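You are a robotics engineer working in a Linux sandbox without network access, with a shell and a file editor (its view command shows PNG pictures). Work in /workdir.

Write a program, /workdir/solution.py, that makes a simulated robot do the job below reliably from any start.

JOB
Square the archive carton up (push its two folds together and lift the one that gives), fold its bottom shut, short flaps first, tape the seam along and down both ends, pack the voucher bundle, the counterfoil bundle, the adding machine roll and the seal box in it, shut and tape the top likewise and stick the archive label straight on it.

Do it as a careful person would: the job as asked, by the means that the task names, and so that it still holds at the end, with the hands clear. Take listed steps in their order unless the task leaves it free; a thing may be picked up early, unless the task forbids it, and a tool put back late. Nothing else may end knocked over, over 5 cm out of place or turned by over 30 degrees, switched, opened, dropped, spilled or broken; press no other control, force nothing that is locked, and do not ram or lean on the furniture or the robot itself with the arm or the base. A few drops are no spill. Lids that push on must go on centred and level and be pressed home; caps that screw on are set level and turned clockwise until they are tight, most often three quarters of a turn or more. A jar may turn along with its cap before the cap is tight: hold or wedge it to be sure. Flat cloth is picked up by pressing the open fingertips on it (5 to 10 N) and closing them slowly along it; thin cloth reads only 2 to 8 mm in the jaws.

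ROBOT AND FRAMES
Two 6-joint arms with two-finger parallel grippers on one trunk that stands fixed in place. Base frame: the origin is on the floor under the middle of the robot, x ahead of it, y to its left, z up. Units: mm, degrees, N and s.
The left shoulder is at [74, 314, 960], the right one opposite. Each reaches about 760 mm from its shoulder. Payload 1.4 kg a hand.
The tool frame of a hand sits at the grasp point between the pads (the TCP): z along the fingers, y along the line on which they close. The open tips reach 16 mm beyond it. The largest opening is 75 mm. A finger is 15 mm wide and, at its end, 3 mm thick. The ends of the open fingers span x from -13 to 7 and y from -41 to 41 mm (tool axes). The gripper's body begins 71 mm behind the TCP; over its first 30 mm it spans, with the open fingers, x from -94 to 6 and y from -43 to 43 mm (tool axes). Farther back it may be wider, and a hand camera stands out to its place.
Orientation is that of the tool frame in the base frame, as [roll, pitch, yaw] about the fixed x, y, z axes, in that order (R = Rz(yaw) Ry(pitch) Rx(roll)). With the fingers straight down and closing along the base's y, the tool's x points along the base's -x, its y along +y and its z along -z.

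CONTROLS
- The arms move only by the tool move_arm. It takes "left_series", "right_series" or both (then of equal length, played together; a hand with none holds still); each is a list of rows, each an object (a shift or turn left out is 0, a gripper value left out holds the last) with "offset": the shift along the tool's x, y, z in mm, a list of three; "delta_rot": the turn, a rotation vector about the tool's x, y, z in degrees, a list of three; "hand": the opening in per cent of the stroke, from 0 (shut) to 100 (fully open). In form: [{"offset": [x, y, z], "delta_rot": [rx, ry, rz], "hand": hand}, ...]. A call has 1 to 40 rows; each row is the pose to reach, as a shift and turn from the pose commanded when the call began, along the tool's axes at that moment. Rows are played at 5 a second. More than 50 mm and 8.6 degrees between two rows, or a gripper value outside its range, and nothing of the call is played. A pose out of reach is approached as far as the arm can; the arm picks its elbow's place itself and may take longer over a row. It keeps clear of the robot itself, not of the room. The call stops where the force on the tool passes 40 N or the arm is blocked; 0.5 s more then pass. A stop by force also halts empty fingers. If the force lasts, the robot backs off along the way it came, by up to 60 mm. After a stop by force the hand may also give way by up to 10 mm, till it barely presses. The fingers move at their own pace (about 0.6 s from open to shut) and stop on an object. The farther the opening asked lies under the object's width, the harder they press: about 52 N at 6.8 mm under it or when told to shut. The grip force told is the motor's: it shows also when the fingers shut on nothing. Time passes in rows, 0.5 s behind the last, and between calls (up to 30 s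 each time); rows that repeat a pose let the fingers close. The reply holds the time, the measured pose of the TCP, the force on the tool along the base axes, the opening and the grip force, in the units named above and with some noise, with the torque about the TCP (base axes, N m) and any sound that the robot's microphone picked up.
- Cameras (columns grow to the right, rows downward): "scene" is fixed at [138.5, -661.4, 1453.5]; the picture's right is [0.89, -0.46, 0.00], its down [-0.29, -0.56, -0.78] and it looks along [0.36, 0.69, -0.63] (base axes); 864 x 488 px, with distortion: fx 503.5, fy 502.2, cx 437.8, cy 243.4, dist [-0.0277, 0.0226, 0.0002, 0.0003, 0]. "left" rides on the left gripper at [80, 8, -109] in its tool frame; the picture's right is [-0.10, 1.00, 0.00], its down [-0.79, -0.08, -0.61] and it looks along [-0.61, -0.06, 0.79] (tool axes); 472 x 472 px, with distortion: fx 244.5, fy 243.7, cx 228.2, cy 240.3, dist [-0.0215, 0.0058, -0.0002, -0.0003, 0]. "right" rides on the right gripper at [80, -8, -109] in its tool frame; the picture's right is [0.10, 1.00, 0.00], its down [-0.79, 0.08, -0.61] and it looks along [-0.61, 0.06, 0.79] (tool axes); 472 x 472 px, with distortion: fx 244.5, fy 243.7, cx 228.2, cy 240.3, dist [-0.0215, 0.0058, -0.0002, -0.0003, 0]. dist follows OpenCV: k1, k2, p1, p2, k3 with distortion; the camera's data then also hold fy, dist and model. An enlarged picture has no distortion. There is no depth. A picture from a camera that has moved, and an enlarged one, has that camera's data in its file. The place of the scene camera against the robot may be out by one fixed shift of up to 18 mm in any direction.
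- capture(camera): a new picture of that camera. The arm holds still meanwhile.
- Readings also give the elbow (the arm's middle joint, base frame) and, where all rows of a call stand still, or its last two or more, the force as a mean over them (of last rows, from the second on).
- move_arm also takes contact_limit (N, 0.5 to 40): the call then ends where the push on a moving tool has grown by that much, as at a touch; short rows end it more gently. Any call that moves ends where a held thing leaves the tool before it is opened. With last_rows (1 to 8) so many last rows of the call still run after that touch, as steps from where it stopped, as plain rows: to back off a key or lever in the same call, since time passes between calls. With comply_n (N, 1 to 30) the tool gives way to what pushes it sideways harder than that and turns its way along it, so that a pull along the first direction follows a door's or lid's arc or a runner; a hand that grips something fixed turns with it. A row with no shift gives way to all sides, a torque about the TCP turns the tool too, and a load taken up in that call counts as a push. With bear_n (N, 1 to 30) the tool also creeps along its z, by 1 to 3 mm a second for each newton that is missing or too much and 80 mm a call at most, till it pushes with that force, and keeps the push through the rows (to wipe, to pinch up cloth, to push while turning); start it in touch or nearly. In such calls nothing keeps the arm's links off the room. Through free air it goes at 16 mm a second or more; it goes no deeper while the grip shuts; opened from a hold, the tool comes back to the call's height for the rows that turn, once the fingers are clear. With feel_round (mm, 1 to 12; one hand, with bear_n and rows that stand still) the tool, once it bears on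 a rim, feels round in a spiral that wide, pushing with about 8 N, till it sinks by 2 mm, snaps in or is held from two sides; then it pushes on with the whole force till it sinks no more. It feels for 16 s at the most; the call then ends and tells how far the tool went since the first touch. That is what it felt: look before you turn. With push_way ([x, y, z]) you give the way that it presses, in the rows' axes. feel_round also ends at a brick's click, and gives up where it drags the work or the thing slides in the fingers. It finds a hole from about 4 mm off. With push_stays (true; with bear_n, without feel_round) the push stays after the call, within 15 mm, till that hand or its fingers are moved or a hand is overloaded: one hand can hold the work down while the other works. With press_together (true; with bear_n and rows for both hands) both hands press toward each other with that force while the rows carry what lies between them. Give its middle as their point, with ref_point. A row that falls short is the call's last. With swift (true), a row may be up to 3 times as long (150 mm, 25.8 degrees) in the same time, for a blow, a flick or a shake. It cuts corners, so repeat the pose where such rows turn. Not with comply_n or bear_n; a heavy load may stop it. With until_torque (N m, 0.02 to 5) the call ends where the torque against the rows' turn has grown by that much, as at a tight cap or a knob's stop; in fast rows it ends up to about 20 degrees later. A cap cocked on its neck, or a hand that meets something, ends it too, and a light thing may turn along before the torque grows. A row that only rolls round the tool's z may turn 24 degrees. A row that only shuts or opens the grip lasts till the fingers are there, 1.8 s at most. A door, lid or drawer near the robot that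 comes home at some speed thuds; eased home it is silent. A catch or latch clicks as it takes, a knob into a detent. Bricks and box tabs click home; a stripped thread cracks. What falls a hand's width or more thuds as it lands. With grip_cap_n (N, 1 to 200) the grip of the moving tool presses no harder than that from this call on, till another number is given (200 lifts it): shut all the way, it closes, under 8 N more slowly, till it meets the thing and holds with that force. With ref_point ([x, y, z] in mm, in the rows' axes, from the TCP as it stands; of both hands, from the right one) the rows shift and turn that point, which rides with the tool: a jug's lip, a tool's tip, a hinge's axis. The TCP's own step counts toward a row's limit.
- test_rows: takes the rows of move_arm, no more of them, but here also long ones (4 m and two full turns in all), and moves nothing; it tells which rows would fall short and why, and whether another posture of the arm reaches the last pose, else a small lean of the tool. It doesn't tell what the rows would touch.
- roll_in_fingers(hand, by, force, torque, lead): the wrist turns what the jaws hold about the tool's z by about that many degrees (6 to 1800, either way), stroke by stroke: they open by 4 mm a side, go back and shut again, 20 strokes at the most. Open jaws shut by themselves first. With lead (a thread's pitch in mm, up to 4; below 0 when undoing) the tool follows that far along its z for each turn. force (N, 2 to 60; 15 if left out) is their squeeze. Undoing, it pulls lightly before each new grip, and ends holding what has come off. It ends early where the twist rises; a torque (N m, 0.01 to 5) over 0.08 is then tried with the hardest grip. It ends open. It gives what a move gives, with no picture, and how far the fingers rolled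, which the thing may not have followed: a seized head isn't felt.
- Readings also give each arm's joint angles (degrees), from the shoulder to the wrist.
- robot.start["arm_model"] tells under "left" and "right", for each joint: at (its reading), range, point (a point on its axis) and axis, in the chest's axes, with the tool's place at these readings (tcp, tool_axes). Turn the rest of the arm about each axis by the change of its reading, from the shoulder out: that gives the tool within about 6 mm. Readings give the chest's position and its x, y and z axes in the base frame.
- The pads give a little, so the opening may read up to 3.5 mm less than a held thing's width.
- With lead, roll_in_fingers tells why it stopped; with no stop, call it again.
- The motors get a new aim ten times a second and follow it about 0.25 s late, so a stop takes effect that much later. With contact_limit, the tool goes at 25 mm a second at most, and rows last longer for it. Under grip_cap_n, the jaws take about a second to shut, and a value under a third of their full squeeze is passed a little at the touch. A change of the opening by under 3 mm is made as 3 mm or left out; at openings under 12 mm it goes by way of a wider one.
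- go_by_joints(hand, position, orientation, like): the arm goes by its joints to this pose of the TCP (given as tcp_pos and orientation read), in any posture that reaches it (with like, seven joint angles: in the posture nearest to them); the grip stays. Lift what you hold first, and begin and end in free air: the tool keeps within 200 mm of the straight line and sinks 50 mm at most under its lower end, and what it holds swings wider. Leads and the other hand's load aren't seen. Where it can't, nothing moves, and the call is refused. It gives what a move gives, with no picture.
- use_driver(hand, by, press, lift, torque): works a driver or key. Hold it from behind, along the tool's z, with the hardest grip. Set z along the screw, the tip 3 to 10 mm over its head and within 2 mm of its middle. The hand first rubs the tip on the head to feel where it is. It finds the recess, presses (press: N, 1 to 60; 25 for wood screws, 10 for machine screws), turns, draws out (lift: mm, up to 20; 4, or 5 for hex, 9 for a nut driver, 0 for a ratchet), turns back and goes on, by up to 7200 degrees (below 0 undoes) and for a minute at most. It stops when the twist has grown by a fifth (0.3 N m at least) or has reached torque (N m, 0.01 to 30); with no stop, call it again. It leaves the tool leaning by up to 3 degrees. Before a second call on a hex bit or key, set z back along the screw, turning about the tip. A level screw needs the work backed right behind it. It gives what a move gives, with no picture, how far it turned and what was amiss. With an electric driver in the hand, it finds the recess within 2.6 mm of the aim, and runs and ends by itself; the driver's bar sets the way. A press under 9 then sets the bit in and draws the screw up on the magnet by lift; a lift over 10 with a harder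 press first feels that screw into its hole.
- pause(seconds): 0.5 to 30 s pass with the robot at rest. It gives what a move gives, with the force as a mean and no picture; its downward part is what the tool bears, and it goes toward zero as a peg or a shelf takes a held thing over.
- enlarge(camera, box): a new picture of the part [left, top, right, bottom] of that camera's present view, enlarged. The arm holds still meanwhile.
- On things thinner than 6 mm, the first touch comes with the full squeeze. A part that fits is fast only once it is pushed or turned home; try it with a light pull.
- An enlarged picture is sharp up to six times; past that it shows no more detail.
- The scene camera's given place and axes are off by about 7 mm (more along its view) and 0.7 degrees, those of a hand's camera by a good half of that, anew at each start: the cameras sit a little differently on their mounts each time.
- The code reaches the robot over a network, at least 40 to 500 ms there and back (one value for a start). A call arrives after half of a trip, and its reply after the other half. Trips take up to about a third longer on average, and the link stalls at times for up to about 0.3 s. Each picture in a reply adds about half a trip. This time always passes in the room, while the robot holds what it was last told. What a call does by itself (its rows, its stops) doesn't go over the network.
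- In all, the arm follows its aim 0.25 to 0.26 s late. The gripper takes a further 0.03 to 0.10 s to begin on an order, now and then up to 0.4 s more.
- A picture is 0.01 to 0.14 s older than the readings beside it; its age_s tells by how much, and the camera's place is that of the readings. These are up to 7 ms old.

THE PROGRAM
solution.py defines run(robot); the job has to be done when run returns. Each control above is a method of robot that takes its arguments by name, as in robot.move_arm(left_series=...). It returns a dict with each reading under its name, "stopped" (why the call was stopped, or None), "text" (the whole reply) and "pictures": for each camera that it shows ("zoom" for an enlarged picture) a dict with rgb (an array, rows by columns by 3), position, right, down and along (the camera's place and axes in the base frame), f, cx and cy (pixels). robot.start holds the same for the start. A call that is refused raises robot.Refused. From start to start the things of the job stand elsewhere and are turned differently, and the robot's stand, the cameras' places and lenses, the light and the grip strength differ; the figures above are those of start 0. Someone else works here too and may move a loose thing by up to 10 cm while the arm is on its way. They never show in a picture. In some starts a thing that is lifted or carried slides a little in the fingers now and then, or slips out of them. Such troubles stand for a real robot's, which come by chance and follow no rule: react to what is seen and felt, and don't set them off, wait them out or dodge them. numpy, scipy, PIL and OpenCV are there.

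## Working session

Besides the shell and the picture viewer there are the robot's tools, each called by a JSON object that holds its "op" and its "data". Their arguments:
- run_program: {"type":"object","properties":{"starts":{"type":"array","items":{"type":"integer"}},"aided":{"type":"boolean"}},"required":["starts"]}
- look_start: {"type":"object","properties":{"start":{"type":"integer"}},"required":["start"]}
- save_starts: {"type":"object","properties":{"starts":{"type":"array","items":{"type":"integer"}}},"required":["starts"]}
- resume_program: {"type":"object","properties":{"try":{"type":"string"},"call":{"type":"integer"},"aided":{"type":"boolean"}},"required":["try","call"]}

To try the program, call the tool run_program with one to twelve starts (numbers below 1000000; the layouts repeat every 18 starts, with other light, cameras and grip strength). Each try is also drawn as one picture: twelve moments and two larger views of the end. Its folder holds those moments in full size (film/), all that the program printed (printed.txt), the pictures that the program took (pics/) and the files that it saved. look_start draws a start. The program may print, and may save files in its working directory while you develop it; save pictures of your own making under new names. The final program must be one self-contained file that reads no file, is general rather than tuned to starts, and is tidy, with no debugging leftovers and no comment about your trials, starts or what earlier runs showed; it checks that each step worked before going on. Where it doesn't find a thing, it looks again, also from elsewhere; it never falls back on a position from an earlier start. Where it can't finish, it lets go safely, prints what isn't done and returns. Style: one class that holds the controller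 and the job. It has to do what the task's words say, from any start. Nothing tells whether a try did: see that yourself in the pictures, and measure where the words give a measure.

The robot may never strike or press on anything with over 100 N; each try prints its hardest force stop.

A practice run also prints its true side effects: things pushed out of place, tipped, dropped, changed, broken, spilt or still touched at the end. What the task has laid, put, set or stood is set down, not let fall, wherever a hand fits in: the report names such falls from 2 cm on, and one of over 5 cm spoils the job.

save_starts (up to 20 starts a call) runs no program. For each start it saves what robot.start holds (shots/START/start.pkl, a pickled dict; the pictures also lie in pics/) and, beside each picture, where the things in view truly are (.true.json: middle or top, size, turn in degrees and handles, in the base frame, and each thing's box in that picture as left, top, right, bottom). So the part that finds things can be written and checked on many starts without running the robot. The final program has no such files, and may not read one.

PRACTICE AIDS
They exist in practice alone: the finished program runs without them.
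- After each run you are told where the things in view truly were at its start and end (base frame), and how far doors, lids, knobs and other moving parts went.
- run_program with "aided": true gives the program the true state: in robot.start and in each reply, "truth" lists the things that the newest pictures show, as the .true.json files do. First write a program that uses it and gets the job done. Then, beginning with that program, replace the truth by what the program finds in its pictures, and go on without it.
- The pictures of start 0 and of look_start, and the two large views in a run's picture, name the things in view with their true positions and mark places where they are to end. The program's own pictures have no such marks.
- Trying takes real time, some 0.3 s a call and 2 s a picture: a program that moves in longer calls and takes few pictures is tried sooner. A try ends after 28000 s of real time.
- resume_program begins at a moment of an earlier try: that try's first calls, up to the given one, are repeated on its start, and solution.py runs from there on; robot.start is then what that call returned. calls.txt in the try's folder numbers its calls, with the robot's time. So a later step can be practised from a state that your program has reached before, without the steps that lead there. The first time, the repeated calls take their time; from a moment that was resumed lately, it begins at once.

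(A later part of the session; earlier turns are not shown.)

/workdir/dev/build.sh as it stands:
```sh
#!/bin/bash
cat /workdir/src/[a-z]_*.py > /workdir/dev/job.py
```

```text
truly, parts that move: archive carton front bottom flap turns from 90 (shut) to 0 (open) degrees: 0 at the start, 0 to 90.4 on the way, 90 at the end; archive carton back bottom flap turns from 90 (shut) to 0 (open) degrees: 0 at the start, -6.9 to 90.4 on the way, 90 at the end; archive carton left bottom flap turns from 90 (shut) to 0 (open) degrees: 0 at the start, 0 to 161.4 on the way, 89.7 at the end; archive carton right bottom flap turns from 90 (shut) to 0 (open) degrees: -0 at the start, -0 to 160.4 on the way, 89.7 at the end; archive carton left wall turns from 90 (shut) to 0 (open) degrees: 2 at the start, 2 to 135 on the way, 87.4 at the end; archive carton back wall turns from 90 (shut) to 0 (open) degrees: 178 at the start, 45 to 178 on the way, 92.6 at the end; archive carton right wall turns from 90 (shut) to 0 (open) degrees: 2 at the start, 2 to 135 on the way, 87.4 at the end; archive carton front top flap turns from 90 (shut) to 0 (open) degrees: 0 at the start, -7.2 to 90.3 on the way, 90.3 at the end
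Trouble: stopped in row 4 (left hand): the held thing left the tool; the commanded pose is now the measured one

start 182: the program ran to its end; ended at 997 s after 457 calls; force stops 0; side effects: none; picture: runs/098_start182/film.png
truly, at the start (base frame, mm): archive carton middle [495.0, 0.0, 752.0], turned -84.0 degrees; voucher bundle middle [424.0, 219.0, 776.0], turned -88.0 degrees; archive carton inside top [456.0, -4.0, 828.0], turned -84.0 degrees; counterfoil bundle middle [622.0, 226.0, 774.0], turned -88.0 degrees; adding machine roll middle [522.0, 267.0, 781.0], turned -88.0 degrees; seal box middle [525.0, 179.0, 777.0], turned -88.0 degrees; archive label middle [442.0, -396.0, 837.0], turned -90.0 degrees; archive carton back bottom flap middle [427.0, -158.0, 761.0], turned to 0.0 degrees (shut 90.0, open 0.0); archive carton left bottom flap middle [412.0, 27.0, 758.0], turned to 0.0 degrees (shut 90.0, open 0.0); archive carton front bottom flap middle [412.0, -9.0, 752.0], turned to 0.0 degrees (shut 90.0, open 0.0); archive carton right bottom flap middle [434.0, -192.0, 754.0], turned to -0.0 degrees (shut 90.0, open 0.0); archive carton left wall middle [492.0, 35.0, 758.0], turned to 2.0 degrees (shut 90.0, open 0.0); goods board middle [526.0, 223.0, 764.0], turned -88.0 degrees; archive carton back wall middle [510.0, -149.0, 761.0], turned to 178.0 degrees (shut 90.0, open 0.0); archive carton right wall middle [514.0, -184.0, 754.0], turned to 2.0 degrees (shut 90.0, open 0.0); archive carton left top flap middle [571.0, 43.0, 758.0], turned to 0.0 degrees (shut 90.0, open 0.0)
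truly, at the end (base frame, mm): archive carton middle [545.0, -31.0, 797.0], turned -90.0 degrees; archive label middle [503.0, -29.0, 845.0], turned 1.0 degrees; label feeder middle [469.0, -396.0, 799.0], turned -90.0 degrees; tape board middle [524.0, -466.0, 764.0], turned -90.0 degrees; archive carton right wall middle [469.0, -147.0, 797.0], turned to 87.4 degrees (shut 90.0, open 0.0); goods board middle [526.0, 223.0, 764.0], turned -88.0 degrees; archive carton right top flap middle [467.0, -109.0, 838.0], turned to 92.1 degrees (shut 90.0, open 0.0); red tape gun middle [585.0, -475.0, 791.0], turned -90.0 degrees; archive carton right bottom flap middle [467.0, -109.0, 755.0], turned to 89.7 degrees (shut 90.0, open 0.0); archive carton left wall middle [467.0, 77.0, 797.0], turned to 87.4 degrees (shut 90.0, open 0.0); archive carton back top flap middle [429.0, -39.0, 843.0], turned to 90.2 degrees (shut 90.0, open 0.0); archive carton back wall middle [391.0, -39.0, 797.0], turned to 92.6 degrees (shut 90.0, open 0.0); archive carton left top flap middle [469.0, 39.0, 839.0], turned to 89.9 degrees (shut 90.0, open 0.0); archive carton front top flap middle [506.0, -32.0, 843.0], turned to 90.2 degrees (shut 90.0, open 0.0)
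truly, parts that move: archive carton back bottom flap turns from 90 (shut) to 0 (open) degrees: 0 at the start, -7.4 to 90.4 on the way, 90 at the end; archive carton left bottom flap turns from 90 (shut) to 0 (open) degrees: 0 at the start, 0 to 165.1 on the way, 89.7 at the end; archive carton front bottom flap turns from 90 (shut) to 0 (open) degrees: 0 at the start, 0 to 90.5 on the way, 90 at the end; archive carton right bottom flap turns from 90 (shut) to 0 (open) degrees: -0 at the start, -0 to 163 on the way, 89.7 at the end; archive carton left wall turns from 90 (shut) to 0 (open) degrees: 2 at the start, 2 to 135 on the way, 87.4 at the end; archive carton back wall turns from 90 (shut) to 0 (open) degrees: 178 at the start, 45 to 178 on the way, 92.6 at the end; archive carton right wall turns from 90 (shut) to 0 (open) degrees: 2 at the start, 2 to 135 on the way, 87.4 at the end; archive carton left top flap turns from 90 (shut) to 0 (open) degrees: 0 at the start, -1.5 to 108.7 on the way, 89.9 at the end

start 183: the program ran to its end; ended at 853 s after 459 calls; force stops 0; side effects: none; picture: runs/098_start183/film.png
truly, at the start (base frame, mm): archive carton middle [383.0, 58.0, 752.0], turned -88.0 degrees; voucher bundle middle [343.0, 342.0, 776.0], turned -94.0 degrees; archive carton inside top [343.0, 57.0, 828.0], turned -88.0 degrees; counterfoil bundle middle [541.0, 328.0, 774.0], turned -94.0 degrees; adding machine roll middle [445.0, 379.0, 781.0], turned -94.0 degrees; seal box middle [439.0, 291.0, 777.0], turned -94.0 degrees; archive label middle [358.0, -317.0, 837.0], turned -90.0 degrees; archive carton back bottom flap middle [305.0, -95.0, 761.0], turned to 0.0 degrees (shut 90.0, open 0.0);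 archive carton right bottom flap middle [310.0, -130.0, 754.0], turned to -0.0 degrees (shut 90.0, open 0.0); archive carton front bottom flap middle [299.0, 55.0, 752.0], turned to 0.0 degrees (shut 90.0, open 0.0); archive carton back wall middle [389.0, -91.0, 761.0], turned to 178.0 degrees (shut 90.0, open 0.0); archive carton left bottom flap middle [302.0, 90.0, 758.0], turned to 0.0 degrees (shut 90.0, open 0.0); archive carton right wall middle [390.0, -127.0, 754.0], turned to 2.0 degrees (shut 90.0, open 0.0); archive carton left wall middle [381.0, 94.0, 758.0], turned to 2.0 degrees (shut 90.0, open 0.0); goods board middle [445.0, 335.0, 764.0], turned -94.0 degrees; archive carton back top flap middle [472.0, -88.0, 761.0], turned to 0.0 degrees (shut 90.0, open 0.0)
truly, at the end (base frame, mm): archive carton middle [521.0, -31.0, 797.0], turned -92.0 degrees; archive label middle [478.0, -33.0, 846.0], turned -1.0 degrees; label feeder middle [384.0, -317.0, 799.0], turned -90.0 degrees; tape board middle [440.0, -387.0, 764.0], turned -90.0 degrees; goods board middle [445.0, 335.0, 764.0], turned -94.0 degrees; red tape gun middle [502.0, -391.0, 791.0], turned -89.0 degrees; archive carton right wall middle [441.0, -144.0, 797.0], turned to 87.4 degrees (shut 90.0, open 0.0); archive carton right top flap middle [440.0, -105.0, 839.0], turned to 89.9 degrees (shut 90.0, open 0.0); archive carton right bottom flap middle [440.0, -105.0, 755.0], turned to 89.7 degrees (shut 90.0, open 0.0); archive carton left wall middle [447.0, 80.0, 797.0], turned to 87.4 degrees (shut 90.0, open 0.0); archive carton back top flap middle [406.0, -34.0, 843.0], turned to 90.2 degrees (shut 90.0, open 0.0); archive carton left top flap middle [448.0, 42.0, 839.0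], turned to 89.8 degrees (shut 90.0, open 0.0); archive carton back wall middle [367.0, -33.0, 797.0], turned to 92.6 degrees (shut 90.0, open 0.0); archive carton front top flap middle [483.0, -30.0, 843.0], turned to 90.0 degrees (shut 90.0, open 0.0); index card middle [710.0, 370.0, 751.0], turned -87.0 degrees
truly, parts that move: archive carton back bottom flap turns from 90 (shut) to 0 (open) degrees: 0 at the start, -7.7 to 90.3 on the way, 90 at the end; archive carton right bottom flap turns from 90 (shut) to 0 (open) degrees: -0 at the start, -0 to 160.2 on the way, 89.7 at the end; archive carton front bottom flap turns from 90 (shut) to 0 (open) degrees: 0 at the start, 0 to 90.4 on the way, 90 at the end; archive carton back wall turns from 90 (shut) to 0 (open) degrees: 178 at the start, 45 to 178 on the way, 92.6 at the end; archive carton left bottom flap turns from 90 (shut) to 0 (open) degrees: 0 at the start, 0 to 162.8 on the way, 89.7 at the end; archive carton right wall turns from 90 (shut) to 0 (open) degrees: 2 at the start, 2 to 135 on the way, 87.4 at the end; archive carton left wall turns from 90 (shut) to 0 (open) degrees: 2 at the start, 2 to 135 on the way, 87.4 at the end; archive carton back top flap turns from 90 (shut) to 0 (open) degrees: 0 at the start, 0 to 90.3 on the way, 90.2 at the end

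start 184: the program ran to its end; ended at 912 s after 467 calls; force stops 0; side effects: none; picture: runs/098_start184/film.png
truly, at the start (base frame, mm): voucher bundle middle [443.0, 370.0, 776.0], turned -90.0 degrees; archive carton inside top [490.0, 140.0, 828.0], turned -90.0 degrees; counterfoil bundle middle [641.0, 370.0, 774.0], turned -90.0 degrees; adding machine roll middle [542.0, 414.0, 781.0], turned -90.0 degrees; seal box middle [542.0, 326.0, 777.0], turned -90.0 degrees; archive label middle [463.0, -250.0, 837.0], turned -90.0 degrees; archive carton back bottom flap middle [446.0, -10.0, 761.0], turned to 0.0 degrees (shut 90.0, open 0.0); archive carton right bottom flap middle [450.0, -45.0, 754.0], turned to -0.0 degrees (shut 90.0, open 0.0); archive carton left bottom flap middle [450.0, 175.0, 758.0], turned to 0.0 degrees (shut 90.0, open 0.0); archive carton front bottom flap middle [446.0, 140.0, 752.0], turned to 0.0 degrees (shut 90.0, open 0.0); archive carton back wall middle [530.0, -10.0, 761.0], turned to 178.0 degrees (shut 90.0, open 0.0); archive carton right wall middle [530.0, -45.0, 754.0], turned to 2.0 degrees (shut 90.0, open 0.0); label feeder middle [489.0, -250.0, 799.0], turned -90.0 degrees; archive carton left wall middle [530.0, 175.0, 758.0], turned to 2.0 degrees (shut 90.0, open 0.0); goods board middle [545.0, 370.0, 764.0], turned -90.0 degrees; archive carton back top flap middle [614.0, -10.0, 761.0], turned to 0.0 degrees (shut 90.0, open 0.0)
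truly, at the end (base frame, mm): archive carton middle [565.0, -11.0, 797.0], turned -90.0 degrees; archive label middle [520.0, -12.0, 846.0], turned -1.0 degrees; label feeder middle [489.0, -250.0, 799.0], turned -90.0 degrees; goods board middle [545.0, 370.0, 764.0], turned -90.0 degrees; tape board middle [545.0, -320.0, 764.0], turned -90.0 degrees; red tape gun middle [617.0, -321.0, 795.0], turned -87.0 degrees; archive carton right wall middle [488.0, -126.0, 797.0], turned to 87.4 degrees (shut 90.0, open 0.0); archive carton right top flap middle [487.0, -88.0, 839.0], turned to 90.0 degrees (shut 90.0, open 0.0); archive carton left wall middle [488.0, 97.0, 797.0], turned to 87.4 degrees (shut 90.0, open 0.0); archive carton left top flap middle [490.0, 59.0, 839.0], turned to 89.9 degrees (shut 90.0, open 0.0); archive carton back top flap middle [450.0, -18.0, 843.0], turned to 90.2 degrees (shut 90.0, open 0.0); archive carton back wall middle [411.0, -18.0, 797.0], turned to 92.6 degrees (shut 90.0, open 0.0); archive carton front top flap middle [527.0, -11.0, 843.0], turned to 90.3 degrees (shut 90.0, open 0.0); archive carton back bottom flap middle [450.0, -18.0, 752.0], turned to 90.0 degrees (shut 90.0, open 0.0)
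truly, parts that move: archive carton back bottom flap turns from 90 (shut) to 0 (open) degrees: 0 at the start, -6.9 to 90.3 on the way, 90 at the end; archive carton right bottom flap turns from 90 (shut) to 0 (open) degrees: -0 at the start, -0 to 160.7 on the way, 89.7 at the end; archive carton left bottom flap turns from 90 (shut) to 0 (open) degrees: 0 at the start, 0 to 163.3 on the way, 89.7 at the end; archive carton front bottom flap turns from 90 (shut) to 0 (open) degrees: 0 at the start, 0 to 90.4 on the way, 90 at the end; archive carton back wall turns from 90 (shut) to 0 (open) degrees: 178 at the start, 45 to 178 on the way, 92.6 at the end; archive carton right wall turns from 90 (shut) to 0 (open) degrees: 2 at the start, 2 to 135 on the way, 87.4 at the end; archive carton left wall turns from 90 (shut) to 0 (open) degrees: 2 at the start, 2 to 135 on the way, 87.4 at the end; archive carton back top flap turns from 90 (shut) to 0 (open) degrees: 0 at the start, -1.5 to 90.3 on the way, 90.2 at the end

start 185: the program ran to its end; ended at 520 s after 270 calls; force stops 0; side effects: none; picture: runs/098_start185/film.png
truly, at the start (base frame, mm): archive carton middle [445.0, -49.0, 752.0], turned -86.0 degrees; voucher bundle middle [656.0, 263.0, 776.0], turned 100.0 degrees; archive carton inside top [405.0, -51.0, 828.0], turned -86.0 degrees; counterfoil bundle middle [460.0, 230.0, 774.0], turned 100.0 degrees; adding machine roll middle [565.0, 203.0, 781.0], turned 100.0 degrees; seal box middle [551.0, 290.0, 777.0], turned 100.0 degrees; archive label middle [402.0, -422.0, 837.0], turned -88.0 degrees; archive carton front bottom flap middle [361.0, -55.0, 752.0], turned to 0.0 degrees (shut 90.0, open 0.0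); archive carton left bottom flap middle [362.0, -19.0, 758.0], turned to 0.0 degrees (shut 90.0, open 0.0); archive carton back bottom flap middle [372.0, -204.0, 761.0], turned to 0.0 degrees (shut 90.0, open 0.0); archive carton left wall middle [442.0, -14.0, 758.0], turned to 2.0 degrees (shut 90.0, open 0.0); archive carton right bottom flap middle [378.0, -239.0, 754.0], turned to -0.0 degrees (shut 90.0, open 0.0); archive carton back wall middle [455.0, -198.0, 761.0], turned to 178.0 degrees (shut 90.0, open 0.0); archive carton right wall middle [458.0, -233.0, 754.0], turned to 2.0 degrees (shut 90.0, open 0.0); archive carton left top flap middle [522.0, -8.0, 758.0], turned to 0.0 degrees (shut 90.0, open 0.0); archive carton front top flap middle [528.0, -43.0, 752.0], turned to 0.0 degrees (shut 90.0, open 0.0)
truly, at the end (base frame, mm): archive carton middle [517.0, -25.0, 797.0], turned -90.0 degrees; voucher bundle middle [614.0, 277.0, 776.0], turned 91.0 degrees; counterfoil bundle middle [460.0, 230.0, 774.0], turned 100.0 degrees; adding machine roll middle [565.0, 203.0, 781.0], turned 100.0 degrees; seal box middle [551.0, 289.0, 777.0], turned 99.0 degrees; archive label middle [402.0, -422.0, 837.0], turned -88.0 degrees; label feeder middle [428.0, -421.0, 799.0], turned -88.0 degrees; archive carton right top flap middle [442.0, -140.0, 877.0], turned to -0.0 degrees (shut 90.0, open 0.0); tape board middle [486.0, -489.0, 764.0], turned -88.0 degrees; archive carton right wall middle [441.0, -140.0, 797.0], turned to 87.5 degrees (shut 90.0, open 0.0); red tape gun middle [553.0, -491.0, 791.0], turned -88.0 degrees; goods board middle [555.0, 246.0, 764.0], turned 100.0 degrees; archive carton left top flap middle [440.0, 83.0, 877.0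], turned to 0.0 degrees (shut 90.0, open 0.0); archive carton left wall middle [440.0, 83.0, 797.0], turned to 87.5 degrees (shut 90.0, open 0.0); archive carton back top flap middle [365.0, -32.0, 881.0], turned to 1.3 degrees (shut 90.0, open 0.0); archive carton back wall middle [364.0, -32.0, 797.0], turned to 92.5 degrees (shut 90.0, open 0.0)
truly, parts that move: archive carton front bottom flap turns from 90 (shut) to 0 (open) degrees: 0 at the start, 0 to 90.4 on the way, 90.3 at the end; archive carton left bottom flap turns from 90 (shut) to 0 (open) degrees: 0 at the start, 0 to 162.6 on the way, 90 at the end; archive carton back bottom flap turns from 90 (shut) to 0 (open) degrees: 0 at the start, -7.3 to 90.3 on the way, 90.3 at the end; archive carton left wall turns from 90 (shut) to 0 (open) degrees: 2 at the start, 2 to 135 on the way, 87.5 at the end; archive carton right bottom flap turns from 90 (shut) to 0 (open) degrees: -0 at the start, -0 to 160.9 on the way, 90 at the end; archive carton back wall turns from 90 (shut) to 0 (open) degrees: 178 at the start, 45 to 178 on the way, 92.5 at the end; archive carton right wall turns from 90 (shut) to 0 (open) degrees: 2 at the start, 2 to 135 on the way, 87.5 at the end; archive carton left top flap turns from 90 (shut) to 0 (open) degrees: 0 at the start, 0 to 0 on the way, 0 at the end
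Trouble: the fingers landed on the voucher bundle
Trouble: the fingers landed on the voucher bundle
Trouble: the fingers landed on the voucher bundle
Could not pack the goods: the fingers landed on the voucher bundle. Not done: pack the goods, fold its top shut, tape its top, stick the label on

start 186: the program ran to its end; ended at 827 s after 464 calls; force stops 0; side effects: none; picture: runs/098_start186/film.png
truly, at the start (base frame, mm): archive carton middle [480.0, 90.0, 752.0], turned -90.0 degrees; voucher bundle middle [393.0, 320.0, 776.0], turned -90.0 degrees; archive carton inside top [440.0, 90.0, 828.0], turned -90.0 degrees; counterfoil bundle middle [591.0, 320.0, 774.0], turned -90.0 degrees; adding machine roll middle [492.0, 364.0, 781.0], turned -90.0 degrees; seal box middle [492.0, 276.0, 777.0], turned -90.0 degrees; archive label middle [413.0, -300.0, 837.0], turned -90.0 degrees; archive carton back bottom flap middle [396.0, -60.0, 761.0], turned to 0.0 degrees (shut 90.0, open 0.0); archive carton front bottom flap middle [396.0, 90.0, 752.0], turned to 0.0 degrees (shut 90.0, open 0.0); archive carton back wall middle [480.0, -60.0, 761.0], turned to 178.0 degrees (shut 90.0, open 0.0); archive carton left bottom flap middle [400.0, 125.0, 758.0], turned to 0.0 degrees (shut 90.0, open 0.0); archive carton left wall middle [480.0, 125.0, 758.0], turned to 2.0 degrees (shut 90.0, open 0.0); label feeder middle [439.0, -300.0, 799.0], turned -90.0 degrees; archive carton back top flap middle [564.0, -60.0, 761.0], turned to 0.0 degrees (shut 90.0, open 0.0); archive carton front top flap middle [564.0, 90.0, 752.0], turned to 0.0 degrees (shut 90.0, open 0.0); archive carton left top flap middle [560.0, 125.0, 758.0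], turned to 0.0 degrees (shut 90.0, open 0.0)
truly, at the end (base frame, mm): archive carton middle [517.0, -30.0, 797.0], turned -90.0 degrees; archive label middle [476.0, -28.0, 845.0], turned 1.0 degrees; label feeder middle [439.0, -300.0, 799.0], turned -90.0 degrees; tape board middle [495.0, -370.0, 764.0], turned -90.0 degrees; goods board middle [495.0, 320.0, 764.0], turned -90.0 degrees; red tape gun middle [553.0, -373.0, 791.0], turned -89.0 degrees; archive carton right wall middle [439.0, -145.0, 797.0], turned to 87.5 degrees (shut 90.0, open 0.0); archive carton right top flap middle [438.0, -107.0, 839.0], turned to 90.8 degrees (shut 90.0, open 0.0); archive carton left wall middle [441.0, 79.0, 797.0], turned to 87.5 degrees (shut 90.0, open 0.0); archive carton back top flap middle [402.0, -36.0, 843.0], turned to 90.2 degrees (shut 90.0, open 0.0); archive carton left top flap middle [442.0, 41.0, 839.0], turned to 89.9 degrees (shut 90.0, open 0.0); archive carton back wall middle [363.0, -36.0, 797.0], turned to 92.5 degrees (shut 90.0, open 0.0); archive carton front top flap middle [479.0, -30.0, 843.0], turned to 90.3 degrees (shut 90.0, open 0.0)
truly, parts that move: archive carton back bottom flap turns from 90 (shut) to 0 (open) degrees: 0 at the start, -7.5 to 90.4 on the way, 90 at the end; archive carton front bottom flap turns from 90 (shut) to 0 (open) degrees: 0 at the start, 0 to 90.4 on the way, 90 at the end; archive carton back wall turns from 90 (shut) to 0 (open) degrees: 178 at the start, 45 to 178 on the way, 92.5 at the end; archive carton left bottom flap turns from 90 (shut) to 0 (open) degrees: 0 at the start, 0 to 161.4 on the way, 89.7 at the end; archive carton left wall turns from 90 (shut) to 0 (open) degrees: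 2 at the start, 2 to 135 on the way, 87.5 at the end; archive carton back top flap turns from 90 (shut) to 0 (open) degrees: 0 at the start, -0.2 to 90.3 on the way, 90.2 at the end; archive carton front top flap turns from 90 (shut) to 0 (open) degrees: 0 at the start, -6.2 to 90.3 on the way, 90.3 at the end; archive carton left top flap turns from 90 (shut) to 0 (open) degrees: 0 at the start, -0.4 to 103.3 on the way, 89.9 at the end

start 187: the program ran to its end; ended at 874 s after 467 calls; force stops 0; side effects: none; picture: runs/098_start187/film.png
truly, at the start (base frame, mm): archive carton middle [431.0, 0.0, 752.0], turned -85.0 degrees; voucher bundle middle [439.0, 308.0, 776.0], turned -100.0 degrees; archive carton inside top [392.0, -4.0, 828.0], turned -85.0 degrees; counterfoil bundle middle [634.0, 274.0, 774.0], turned -100.0 degrees; adding machine roll middle [544.0, 334.0, 781.0], turned -100.0 degrees; seal box middle [528.0, 248.0, 777.0], turned -100.0 degrees; archive label middle [405.0, -364.0, 837.0], turned -88.0 degrees; label feeder middle [431.0, -363.0, 799.0], turned -88.0 degrees; tape board middle [489.0, -432.0, 764.0], turned -88.0 degrees; archive carton right bottom flap middle [369.0, -192.0, 754.0], turned to -0.0 degrees (shut 90.0, open 0.0); red tape gun middle [553.0, -431.0, 791.0], turned -88.0 degrees; archive carton back bottom flap middle [362.0, -157.0, 761.0], turned to 0.0 degrees (shut 90.0, open 0.0); archive carton back wall middle [445.0, -150.0, 761.0], turned to 178.0 degrees (shut 90.0, open 0.0); goods board middle [539.0, 291.0, 764.0], turned -100.0 degrees; archive carton back top flap middle [528.0, -142.0, 761.0], turned to 0.0 degrees (shut 90.0, open 0.0)
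truly, at the end (base frame, mm): archive carton middle [540.0, -30.0, 797.0], turned -91.0 degrees; archive label middle [494.0, -30.0, 845.0], turned -1.0 degrees; label feeder middle [431.0, -363.0, 799.0], turned -88.0 degrees; tape board middle [489.0, -432.0, 764.0], turned -88.0 degrees; red tape gun middle [550.0, -435.0, 791.0], turned -90.0 degrees; goods board middle [539.0, 291.0, 764.0], turned -100.0 degrees; archive carton right wall middle [461.0, -143.0, 797.0], turned to 87.5 degrees (shut 90.0, open 0.0); archive carton right top flap middle [460.0, -105.0, 839.0], turned to 90.2 degrees (shut 90.0, open 0.0); archive carton left wall middle [466.0, 81.0, 797.0], turned to 87.5 degrees (shut 90.0, open 0.0); archive carton back top flap middle [425.0, -33.0, 843.0], turned to 90.2 degrees (shut 90.0, open 0.0); archive carton left top flap middle [466.0, 43.0, 839.0], turned to 89.8 degrees (shut 90.0, open 0.0); archive carton back wall middle [386.0, -32.0, 797.0], turned to 92.5 degrees (shut 90.0, open 0.0); archive carton front top flap middle [502.0, -29.0, 843.0], turned to 90.1 degrees (shut 90.0, open 0.0)
truly, parts that move: archive carton right bottom flap turns from 90 (shut) to 0 (open) degrees: -0 at the start, -0 to 160.3 on the way, 89.7 at the end; archive carton back bottom flap turns from 90 (shut) to 0 (open) degrees: 0 at the start, -6.3 to 90.3 on the way, 90 at the end; archive carton back wall turns from 90 (shut) to 0 (open) degrees: 178 at the start, 45 to 178 on the way, 92.5 at the end; archive carton back top flap turns from 90 (shut) to 0 (open) degrees: 0 at the start, 0 to 90.3 on the way, 90.2 at the end; archive carton left bottom flap turns from 90 (shut) to 0 (open) degrees: 0 at the start, 0 to 160.5 on the way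, 89.7 at the end; archive carton front bottom flap turns from 90 (shut) to 0 (open) degrees: 0 at the start, 0 to 90.3 on the way, 90 at the end; archive carton left wall turns from 90 (shut) to 0 (open) degrees: 2 at the start, 2 to 135 on the way, 87.5 at the end; archive carton left top flap turns from 90 (shut) to 0 (open) degrees: 0 at the start, 0 to 103 on the way, 89.8 at the end
```

```bash
cd /workdir; ls runs/098_start177; ls runs/098_start177/pics | wc -l; head -5 runs/098_start177/calls.txt; cat dev/wrap.py; cat dev/full.sh dev/res.sh
```

```text
calls.txt
film
film.png
pics
printed.txt
solution.py
150
1 3.3 s move_arm
2 4.2 s go_by_joints
3 5.0 s go_by_joints
4 5.3 s capture
5 5.5 s capture
"""dev wrapper: logging, truth, saved pictures, resume"""
import sys,os,pickle,copy,time,traceback
sys.path.insert(0,'/workdir/dev')
from job import *
from PIL import Image
np.set_printoptions(suppress=True,linewidth=170,precision=1)
class Dev(CartonJob):
    def __init__(s,robot,resume=None):
        s.n=0; s.t=0; s.truth={}; s.logf=open('log.txt','w'); s.shots=[]; s.finds=[]; s.hist={}; s.t0=time.time()
        if resume:
            d=pickle.load(open(f'/workdir/runs/{resume[0]}/state.pkl','rb'))
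            s.__dict__.update(d[resume[1]]); s.hist={k:v for k,v in d.items() if k<=resume[1]}; s.robot=robot; s.note(robot.start)
        else: super().__init__(robot)
    def log(s,*a): print(f'[{s.n} t={s.t:.0f} w={time.time()-s.t0:.0f}]',*a,file=s.logf,flush=True)
    def mark(s,tag=''):
        s.hist[s.n]=copy.deepcopy({k:v for k,v in s.__dict__.items() if k not in('robot','logf','hist','shots','t0','finds','latest')}); s.log('MARK',tag)
        pickle.dump(s.hist,open('state.pkl','wb'))
    def close(s):
        s.mark('END'); pickle.dump(s.shots,open('shots.pkl','wb')); pickle.dump(s.finds,open('finds.pkl','wb'))
    def note(s,r):
        super().note(r); s.t=r.get('time',s.t)
        for t in r.get('truth') or []: s.truth[t['name'].replace('archive carton ','')]=dict(t,n=s.n)
    def call(s,name,**kw):
        s.n+=1
        try: r=super().call(name,**kw)
        except RuntimeError as e: s.log('STOP',name,str(e)[:200]); s.status(); raise
        except Exception as e: s.n-=1; s.log('REFUSED',name,e); raise
        extra=[l for l in r['text'].split('\n') if not l.startswith(('left_','right_','time','chest','left joints','right joints','taken')) and 'times; it has' not in l and not l.startswith('stops so far')]
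        if r['stopped'] or extra: s.log(name,'STOP' if r['stopped'] else '',extra or r['stopped'])
        return r
    def read_picture(s,camera,picture):
        p=super().read_picture(camera,picture); p.n=s.n; p.truth=copy.deepcopy(s.truth); s.shots.append(p); return p
    def status(s,tag='',hs=HANDS):
        for h in ([hs] if isinstance(hs,str) else hs):
            a=s.arms[h]; s.log(tag,h[0],'p',s.where(h)[:3,3],'lag',s.goal(h)[:3,3]-s.where(h)[:3,3],round(apart(s.goal(h),s.where(h))[1],1),'F',a.force,'op',a.opening)
    def angles(s,tag=''):
        t=s.truth.get('archive carton',{})
        s.log(tag,'carton',t.get('centre'),t.get('yaw'),t.get('tilt'),t.get('n'),' '.join(k.replace(' flap','').replace(' bottom','B').replace(' top','T').replace(' wall','W')+'=%d'%v['now']+('' if v['n']==s.n else '?') for k,v in sorted(s.truth.items()) if 'now' in v and 'drawer' not in k))
    def find(s,name,options,*a,**k):
        i=super().find(name,options,*a,**k); p=s.places[name]
        t=s.truth.get({'carton':'archive carton','label':'archive label','gun':'red tape gun'}.get(name,name))
        if t:
            c=vec(*t['centre']); y=t['yaw']
            if name=='carton' and p[2,3]<760 and 'back wall' in s.truth:
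                b=s.truth['back wall']; t=dict(t,n=b['n']); c=vec(*b['centre'])+p[:3,1]*150
            if name=='carton' and 790<c[2]<890: c=min((c+rot(z=y+k*90)@vec(76,0,0) for k in (1,3)),key=lambda v:np.linalg.norm((v-p[:3,3])[:2]))
            if name=='gun': p=p@frame(-141,51)
            s.log('FOUND',name,i,p[:3,3],round(yaw_of(p),1),'err',(p[:3,3]-c)[:2],round((yaw_of(p)-y+45)%90-45,1),'age',s.n-t['n'])
        if name=='carton': s.angles()
        return i
    def search(s,shots,options,turn):
        r=super().search(shots,options,turn); s.log('score %.2f'%r[0],r[1],'from guess',apart(r[2],options[r[1]][1]))
        s.finds.append((s.n,[h.n for h in shots],options,turn,r)); return r
    def let_go(s):
        s.log('TROUBLE',traceback.format_exc().strip().split('\n')[-1][:200],[(x.name,x.lineno) for x in traceback.extract_tb(sys.exc_info()[2])[1:4]]); super().let_go()
    def take_label(s,d):
        super().take_label(d); h=s.places['label in hand']; s.log('HELD',h[:3,3],h[:3,0]*100)
    def tape_marks(s):
        r=super().tape_marks(); s.log('TAPE',np.fmax.reduce(r)*100); return r
    def locate(s,*a,**k):
        r=super().locate(*a,**k); s.top=max(getattr(s,'top',0),r[1]); return r
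    def gun_in_hand(s,before):
        s.top=0; g=super().gun_in_hand(before); d=GUN_GRASP@g@inverse(before)@inverse(GUN_GRASP); s.grasp_now=GUN_GRASP@before@inverse(g)
        s.log('SLIDE roller',d[:3,3],'turn',rotvec(d[:3,:3])[1].round(),'score %.2f'%s.top); return g
    def move(s,*a,**k):
        f=sys._getframe(1)
        while f.f_code.co_name in('press','approach','roll','dab','lift'): f=f.f_back
        try: super().move(*a,**k)
        finally:
            hs=[h for i,h in enumerate(HANDS) if k.get(h) is not None or len(a)>i and a[i] is not None]
            s.log(f'{f.f_code.co_name}:{f.f_lineno}',*[f"{h[0]} p{s.where(h)[:3,3].round()} lag{(s.goal(h)[:3,3]-s.where(h)[:3,3]).round()} F{s.arms[h].force.round()} o{s.arms[h].opening:.0f} d{apart(s.arms[h].command,s.read_pose(h,s.arms[h].q))[0]:.0f}" for h in hs],
                  *(['R',(inverse(s.places['carton']@frame(z=LID))@s.where('right')@inverse(getattr(s,'grasp_now',GUN_GRASP)))[:3,3].round()] if f.f_code.co_name=='lay_tape' and hs==['right'] else []))
            if f.f_code.co_name not in('lay_tape','grasp','stow','take_gun','put_back','stick_label','take_label'): s.angles('   ')
    def travel(s,*a,**k):
        t=s.t; q0=both(lambda h:s.arms[h].q)
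        try: super().travel(*a,**k)
        finally: s.log('travel',sys._getframe(1).f_code.co_name,'%.0fs'%(s.t-t),*[f"{h[0]} p{s.where(h)[:3,3].round()} q{s.arms[h].q.round()} dq{abs(s.arms[h].goal_q-s.arms[h].q).max():.0f}" for h in HANDS if abs(q0[h]-s.arms[h].q).max()>1])
    def pack_good(s,name): s.mark(name); super().pack_good(name)
    def take_gun(s): s.mark('take_gun'); super().take_gun()
    def go(s,first=None,last=None):
        steps=s.steps(); names=[f.__name__ for _,f in steps]; done=[]
        try:
            for n,f in steps[names.index(first) if first else 0:names.index(last)+1 if last else None]:
                s.mark(f.__name__); f(); done.append(f.__name__)
            s.travel(PARKED,PARKED)
        except Exception as e:
            s.log('FAIL',traceback.format_exc()); print('FAIL in',f.__name__,repr(e)[:150])
        finally: s.close()
class Fake:
    """dry run: perfect arms, blank pictures"""
    class Refused(Exception): pass
    def __init__(s,start=16):
        s.start=pickle.load(open(f'/workdir/shots/{start}/start.pkl','rb')); s.pics=s.start['pictures']; s.k=CartonJob(s); s.t=0
        s.q=both(lambda h:s.k.arms[h].q); s.op=both(lambda h:75.); s.cmd=both(lambda h:s.k.arms[h].command)
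        s.told=both(lambda h:s.k.read_picture(h,s.pics[h]).told)
        for a in s.k.arms.values(): a.flex=0
    def rep(s):
        r={'stopped':None,'text':'time','time':s.t,'pictures':{}}
        for h in HANDS: r.update({h+'_tcp_pos':0,h+'_joint angles':np.insert(s.q[h],2,0),h+'_wrist_force':[0,0,0],h+'_opening':s.op[h]})
        return r
    def move_arm(s,**kw):
        for h in HANDS:
            if h+'_series' in kw:
                prev=M0=s.cmd[h]; n=len(kw[h+'_series']); assert n<=40
                for row in kw[h+'_series']:
                    cur=M0@pose(rot(*row['delta_rot']),row['offset']); g=apart(prev,cur); prev=cur; assert g[0]<=50 and g[1]<=8.6,g
                    s.q[h]=s.k.inverse_kinematics(h,cur,s.q[h])[0]; s.op[h]=row.get('hand',s.op[h]/.75)*.75
                s.cmd[h]=cur
        s.t+=n/5+.8
        return s.rep()
    def go_by_joints(s,hand,position,orientation,like):
        s.cmd[hand]=pose(Rotation.from_euler('xyz',orientation,degrees=True).as_matrix(),position); return s.rep()
    def pause(s,seconds): s.t+=seconds; return s.rep()
    def capture(s,camera):
        C=s.k.read_pose(camera,s.q[camera])@s.told[camera]; s.t+=.5
        return {'stopped':None,'text':'taken','pictures':{camera:dict(s.pics[camera],position=C[:3,3],right=C[:3,0],down=C[:3,1],along=C[:3,2])}}
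    def enlarge(s,camera,box): s.t+=.5; return {'stopped':None,'text':'taken','pictures':{'zoom':s.pics[camera]}}
#!/bin/bash
cat > /workdir/solution.py <<G
import sys
sys.path.insert(0,'/workdir/dev')
from wrap import *
def run(robot):
    Dev(robot).go($1)
G
bash /workdir/dev/build.sh
#!/bin/bash
# res.sh run call first last
cat > /workdir/solution.py <<F
import sys
sys.path.insert(0,'/workdir/dev')
from wrap import *
def run(robot):
    Dev(robot,('$1',$2)).go('$3',${4:+'$4'})
F
bash /workdir/dev/build.sh
```

```bash
cd /workdir; cat src/a_head.py src/a_shapes.py
```

```text
"""Erect, pack, tape and label the archive carton with two soft arms.

Units are mm, degrees and N. A pose is a 4 x 4 matrix in the base frame. The carton's frame
is level and lies at its middle, with y along its length.
"""
import itertools
from collections import namedtuple
from contextlib import suppress
from types import SimpleNamespace

import cv2
import numpy as np
from scipy.ndimage import map_coordinates
from scipy.spatial.distance import cdist
from scipy.spatial.transform import Rotation

HANDS = ('left', 'right')
SIDE = {'left': 1, 'right': -1}
OTHER = {'left': 'right', 'right': 'left'}
SHUT = dict.fromkeys(HANDS, 0)
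FREE = dict.fromkeys(HANDS, (0, 0, 0))
TIP = (0, 0, 14)

# Arm: degrees per N m that the servos give and that the links bend unseen by the readings; the gears' play.
GIVE = np.degrees(1 / np.array([80, 80, 80, 12, 10.5, 10]))
FLEX = np.array([0, .055, .05, .3, .5, 0])
PLAY = np.array([0, 0, 0, .18, .14, 0])
# The arm is unsteady with its elbow straighter than this.
LEAST_ELBOW = 32
POSTURES = ([0, 40, 90, 0, 90, 0], [0, 40, 90, 0, 90, 90], [0, 40, 90, 0, 90, -90],
            [0, 60, 60, -40, 30, 0], [0, 60, 60, -40, 150, 0])
PARKED = np.array([-15., 10, 100, 65, 90, 0])
# Postures from which either arm sees the desk.
SURVEY = ([41, -14, 87, 79, 117, 90], [-42, 39, 85, 84, 28, 90], [-53, 19, 109, 81, 27, 58],
          [64, -18, 131, 76, 154, -42], [-7, 9, 148, -65, 55, -53], [-54, -23, 104, 68, 26, -90],
          [-20, 20, 103, 79, 35, -111], [5, 20, 95, 62, 90, 0])
# Balls (x, y, z, radius) that fill a finger and the gripper's body, in the tool frame.
FINGER = np.array([[2, 0, 11, 4], [0, 0, -2, 7], [-2, 0, -18, 9], [-20, 0, -16, 7], [-4, 0, -38, 11],
                   [-26, 0, -38, 11], [-46, 0, -38, 9], [-70, 0, -54, 11]], float)
PALM = np.array([[x, y, -77, 17] for x in (-77, -43, -9) for y in (-28, 0, 28)]
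                + [[-44, 0, z, 30] for z in (-110, -140, -170)] + [[-44, y, -108, 12] for y in (-38, 38)]
                + [[84, 0, -116, 20], [55, 0, -116, 10], [30, 0, -118, 10], [5, 0, -120, 10]], float)
# What a hand holds, in the tool frame: balls that fill it, its weight and where that acts, and its working point.
# It was taken at the pose rest.
Load = namedtuple('Load', 'name balls weight middle contact rest')
NO_LOAD = Load(None, np.zeros((0, 4)), 0, (0, 0, 0), (0, 0, 12), None)

DESK, BOARD = 750, 762
# Heights of the carton's middle: lying, standing on its open flaps, and standing on its shut bottom.
LYING, ON_FLAPS, UPRIGHT = DESK + 77, DESK + 121.3, DESK + 47.3
LID = 47.3
# An end of the carton: how far its (short, long) flaps are folded.
OPEN, HALF_FOLDED, FOLDED, TAPED = (0, 0), (90, 0), (90, 50), (90, 90)
# Colours as parts of the leaflet's white.
WHITE, TAN, TAPE, RED = (1.15, 1.19, 1.24), (.86, .74, .57), (.86, .6, .26), (.9, .31, .28)
GOODS = {'voucher bundle': ((112, 50, 28), (1.08, .78, .45)), 'counterfoil bundle': ((96, 44, 24), (.72, .86, 1.02)),
         'adding machine roll': ((53, 53, 38), WHITE), 'seal box': ((70, 40, 30), (.48, .77, .55))}
# Where the hand sets them down in the carton (x, y, height over its floor), and how it leans there.
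BERTHS = dict(zip(GOODS, ((33, -4, 0, 10), (-25, -4, 0, -6), (31, 2, 28, 8), (-25, -3, 24, -5))))


def vec(*values):
    return np.array(values, float)


def unit(v):
    v = np.asarray(v, float)
    return v / np.linalg.norm(v, axis=-1, keepdims=True)


def cross(a, b):
    return vec(a[1] * b[2] - a[2] * b[1], a[2] * b[0] - a[0] * b[2], a[0] * b[1] - a[1] * b[0])


def sin(degrees):
    return np.sin(np.radians(degrees))


def cos(degrees):
    return np.cos(np.radians(degrees))


def rot(x=0., y=0., z=0.):
    """The rotation matrix of a rotation vector."""
    return cv2.Rodrigues(np.radians(vec(x, y, z)))[0]


def rotvec(matrix):
    v = vec(matrix[2, 1] - matrix[1, 2], matrix[0, 2] - matrix[2, 0], matrix[1, 0] - matrix[0, 1]) / 2
    sine, cosine = np.linalg.norm(v), (np.trace(matrix) - 1) / 2
    if cosine < -.99:
        return Rotation.from_matrix(matrix).as_rotvec(degrees=True)
    return np.degrees(v * (np.arctan2(sine, cosine) / sine if sine > 1e-12 else 1))


def pose(rotation, position=(0, 0, 0), point=None):
    """The pose with this rotation whose own point (else its origin) lies at position."""
    result = np.eye(4)
    result[:3, :3], result[:3, 3] = rotation, position
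    if point is not None:
        result[:3, 3] -= rotation @ vec(*point)
    return result


def frame(x=0., y=0., z=0., yaw=0.):
    return pose(rot(z=yaw), (x, y, z))


def nudge(six):
    return pose(rot(*six[:3]), six[3:6])


def inverse(p):
    return pose(p[:3, :3].T, -p[:3, 3] @ p[:3, :3])


def apply(p, points):
    return np.asarray(points, float) @ p[:3, :3].T + p[:3, 3]


def yaw_of(p):
    return np.degrees(np.arctan2(p[1, 0], p[0, 0]))


def shifted(p, x=0., y=0., z=0.):
    return frame(x, y, z) @ p


def backed(p, distance):
    """A tool pose drawn back along its fingers."""
    return p @ frame(z=-distance)


def turned(p, vector):
    """A pose turned about its own origin by a rotation vector in base axes."""
    return pose(rot(*vector) @ p[:3, :3], p[:3, 3])


def blend(a, b, t):
    turn = rot(*rotvec(a[:3, :3].T @ b[:3, :3]) * t)
    return pose(a[:3, :3] @ turn, a[:3, 3] * (1 - t) + b[:3, 3] * t)


def apart(a, b):
    """The distance and the angle between two poses."""
    return vec(np.linalg.norm(a[:3, 3] - b[:3, 3]), np.linalg.norm(rotvec(a[:3, :3].T @ b[:3, :3])))


def facing(z, x):
    """The rotation with this z axis whose x axis is as near to x as can be."""
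    z, x = unit(z), vec(*x)
    x = unit(x - z * (x @ z))
    return np.c_[x, cross(z, x), z]


def leaning(heading, lean, roll=0.):
    """Fingers that point down and, by the angle lean, toward heading; unrolled, the camera is below."""
    return rot(z=heading) @ rot(y=-lean) @ np.diag([-1., 1, -1]) @ rot(z=roll)


def both(function):
    return {hand: function(hand) for hand in HANDS}


def project(shot, points):
    """The pixels at which a picture shows points."""
    local = (np.asarray(points, float) - shot.pose[:3, 3]) @ shot.pose[:3, :3]
    depth = np.maximum(local[..., 2], 1e-3)
    x, y = np.clip(local[..., 0] / depth, -3, 3), np.clip(local[..., 1] / depth, -3, 3)
    k1, k2, p1, p2 = shot.dist[:4]
    r = x * x + y * y
    gain = 1 + k1 * r + k2 * r * r
    return np.stack([shot.lens[0, 2] + shot.lens[0, 0] * (x * gain + 2 * p1 * x * y + p2 * (r + 2 * x * x)),
                     shot.lens[1, 2] + shot.lens[1, 1] * (y * gain + p1 * (r + 2 * y * y) + 2 * p2 * x * y)], -1)


def rectify(shot, image, plane, size, step):
    """An image of a picture as it looks on the xy plane of a pose, at step mm a pixel."""
    u, v = np.meshgrid(np.arange(0, size[0], step), np.arange(0, size[1], step))
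    pixels = project(shot, apply(plane, np.stack([u, v, 0 * u], -1))).astype(np.float32)
    return cv2.remap(image, pixels[..., 0], pixels[..., 1], cv2.INTER_LINEAR)


def least_squares(errors, x, prior, sigma, scale, rounds):
    """Robust Gauss-Newton fit of errors(x), drawn toward a prior; also the errors that are left."""
    x, sigma = np.array(x, float), np.asarray(sigma, float)
    for _ in range(rounds):
        error = errors(x)
        slope = np.array([(errors(x + step) - error) / 1e-3 for step in 1e-3 * np.eye(len(x))])
        weighted = slope / (1 + (error / scale) ** 2)
        x -= np.linalg.solve(weighted @ slope.T + np.diag(sigma ** -2.), weighted @ error + (x - prior) / sigma ** 2)
    return x, errors(x)


def slab(x, y, z):
    """A level rectangle over these ranges of x and y."""
    return vec((x[0], y[0], z), (x[1], y[0], z), (x[1], y[1], z), (x[0], y[1], z))


def upright(x, half_width, low, high):
    """An upright rectangle that faces along x."""
    return vec((x, -half_width, low), (x, half_width, low), (x, half_width, high), (x, -half_width, high))


def disc(x, y, z, radius):
    angles = np.arange(0, 360, 22.5)
    return np.c_[x + radius * cos(angles), y + radius * sin(angles), 0 * angles + z]


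def prism(top, height, colour):
    """The faces of a solid, each with its colour; only the top's is known."""
    bottom = top - (0, 0, height)
    return [(top, colour)] + [(vec(top[i - 1], top[i], bottom[i], bottom[i - 1]), None) for i in range(len(top))]


def good_shape(size, colour):
    x, y, z = size
    return prism(disc(0, 0, z, x / 2) if x == y else slab((-x / 2, x / 2), (-y / 2, y / 2), z), z, colour)


def tube_shape(top=OPEN, bottom=OPEN):
    """The carton about its middle, with its (short, long) flaps folded by so many degrees at either end."""
    faces = []
    for yaw, half_width, out, hinge, kind in ((0, 113, 78, 45, 1), (90, 78, 113, 42, 0),
                                              (180, 113, 78, 45, 1), (270, 78, 113, 42, 0)):
        high, low = (LID if end == TAPED else hinge + 76 * (end[kind] == 0) for end in (top, bottom))
        parts = [(upright(out, half_width, -low, high), TAN)]
        for up, end in ((1, top), (-1, bottom)):
            angle, edge = end[kind], vec(0, half_width - 4, 0)
            root = vec(out - 1.5 * sin(angle), 0, up * (hinge + 2 * sin(angle)))
            tip = root + 76 * vec(-sin(angle), 0, up * cos(angle))
            if end != TAPED:
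                parts += [(vec(root - edge, root + edge, tip + edge, tip - edge), TAN)] * (angle > 0)
            elif kind:
                parts += [(slab((24, out), (-113, 113), up * LID), TAN)]
            else:
                parts += [(upright(out, 24, -up * 10, up * LID), TAPE)]
                parts += [(slab((-out, out), (-24, 24), up * LID), TAPE)] * (yaw == 90)
        faces += [(part @ rot(z=yaw).T, colour) for part, colour in parts]
    return faces


def placed(shape, p):
    return [(apply(p, face), colour) for face, colour in shape]


def corners(shape):
    return np.vstack([face for face, _ in shape])


def lying(shape):
    """A shape laid down with its top toward the robot."""
    return placed(shape, pose(rot(y=-90)))


# The leaflet leans back, about here, behind the place of work.
LEAFLET = pose(facing((-cos(31), 0, sin(31)), (0, -1, 0)), (735, -80, 883))
LEAFLET_SHAPE = [(slab((-210, 210), (-151, 151), 0), (1, 1, 1))]
FLAT_SHAPE = [(slab(x, y, z), TAN) for x, y, z in (
    ((-45, 45), (-260, -40), 12), ((-121, -45), (-258, -42), 12), ((45, 121), (-258, -42), 12),
    ((-42, 42), (-40, 110), 9), ((-118, -42), (-38, 108), 9), ((42, 118), (-38, 108), 9),
    ((-121, 121), (-108, 108), 2), ((-118, 118), (-258, -112), 3))]
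LABEL_SHAPE = [(slab((-57, 57), (-38, 38), 0), WHITE)]
# The leaflet shows the label on one of the long flaps.
LABEL_SEAT = frame(37, 0, LID)
GUN_SHAPE = [(disc(-105.5, 58.5, 24, 36.5), RED), (disc(-105.5, 58.5, 23.5, 54), None),
             *prism(slab((-291, -170), (21, 41), 14), 30, RED)]
GUN_BALLS = vec((0, 0, -12, 16), (0, 0, 12, 16), (-12, 24, 0, 14), (-105, 57, 0, 54), (-240, 32, 0, 22),
                (-280, 32, 0, 25), (-50, 20, 0, 26))
GUN_GRASP = pose(facing((0, 0, -1), (1, 0, 0)), (-193, 32, 4))
FINGER_EDGES = np.vstack([np.linspace(vec(*a) * (1, side, 1), vec(*b) * (1, side, 1), 40) for side in (1, -1)
                          for a, b in (((7, 3, 15), (7, 20, -60)), ((-2, 3, 14), (-57, 12, -40)))])


def samples(shape, eye, spacing):
    """Points that the eye sees on the shape's edges, with their directions, and on its faces, with their colours."""
    edges, spots = [], []
    for face, colour in shape:
        for a, b in zip(face, np.roll(face, 1, axis=0)):
            count = max(1, round(np.linalg.norm(b - a) / spacing))
            edges += [[*a + (b - a) * (i + .5) / count, *unit(b - a)] for i in range(count)]
        if colour is not None:
            spots += [[*face.mean(0) + part * (corner - face.mean(0)), *colour]
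                      for corner in face[::len(face) // 4] for part in (.45, .8)]
    points = np.array(edges + spots)
    seen, sights = np.ones(len(points), bool), points[:, :3] - eye
    for face, _ in shape:
        normal = unit(cross(face[1] - face[0], face[2] - face[1]))
        depth = (face[0] - eye) @ normal / (sights @ normal + 1e-9)
        inward = unit(np.cross(normal, np.roll(face, -1, axis=0) - face))
        inside = ((eye + sights * depth[:, None]) @ inward.T - (face * inward).sum(1)).min(1) > 0
        seen &= ~(inside & ((1 - depth) * abs(sights @ normal) > 1.8))
    return points[:len(edges)][seen[:len(edges)]], points[len(edges):][seen[len(edges):]]
```

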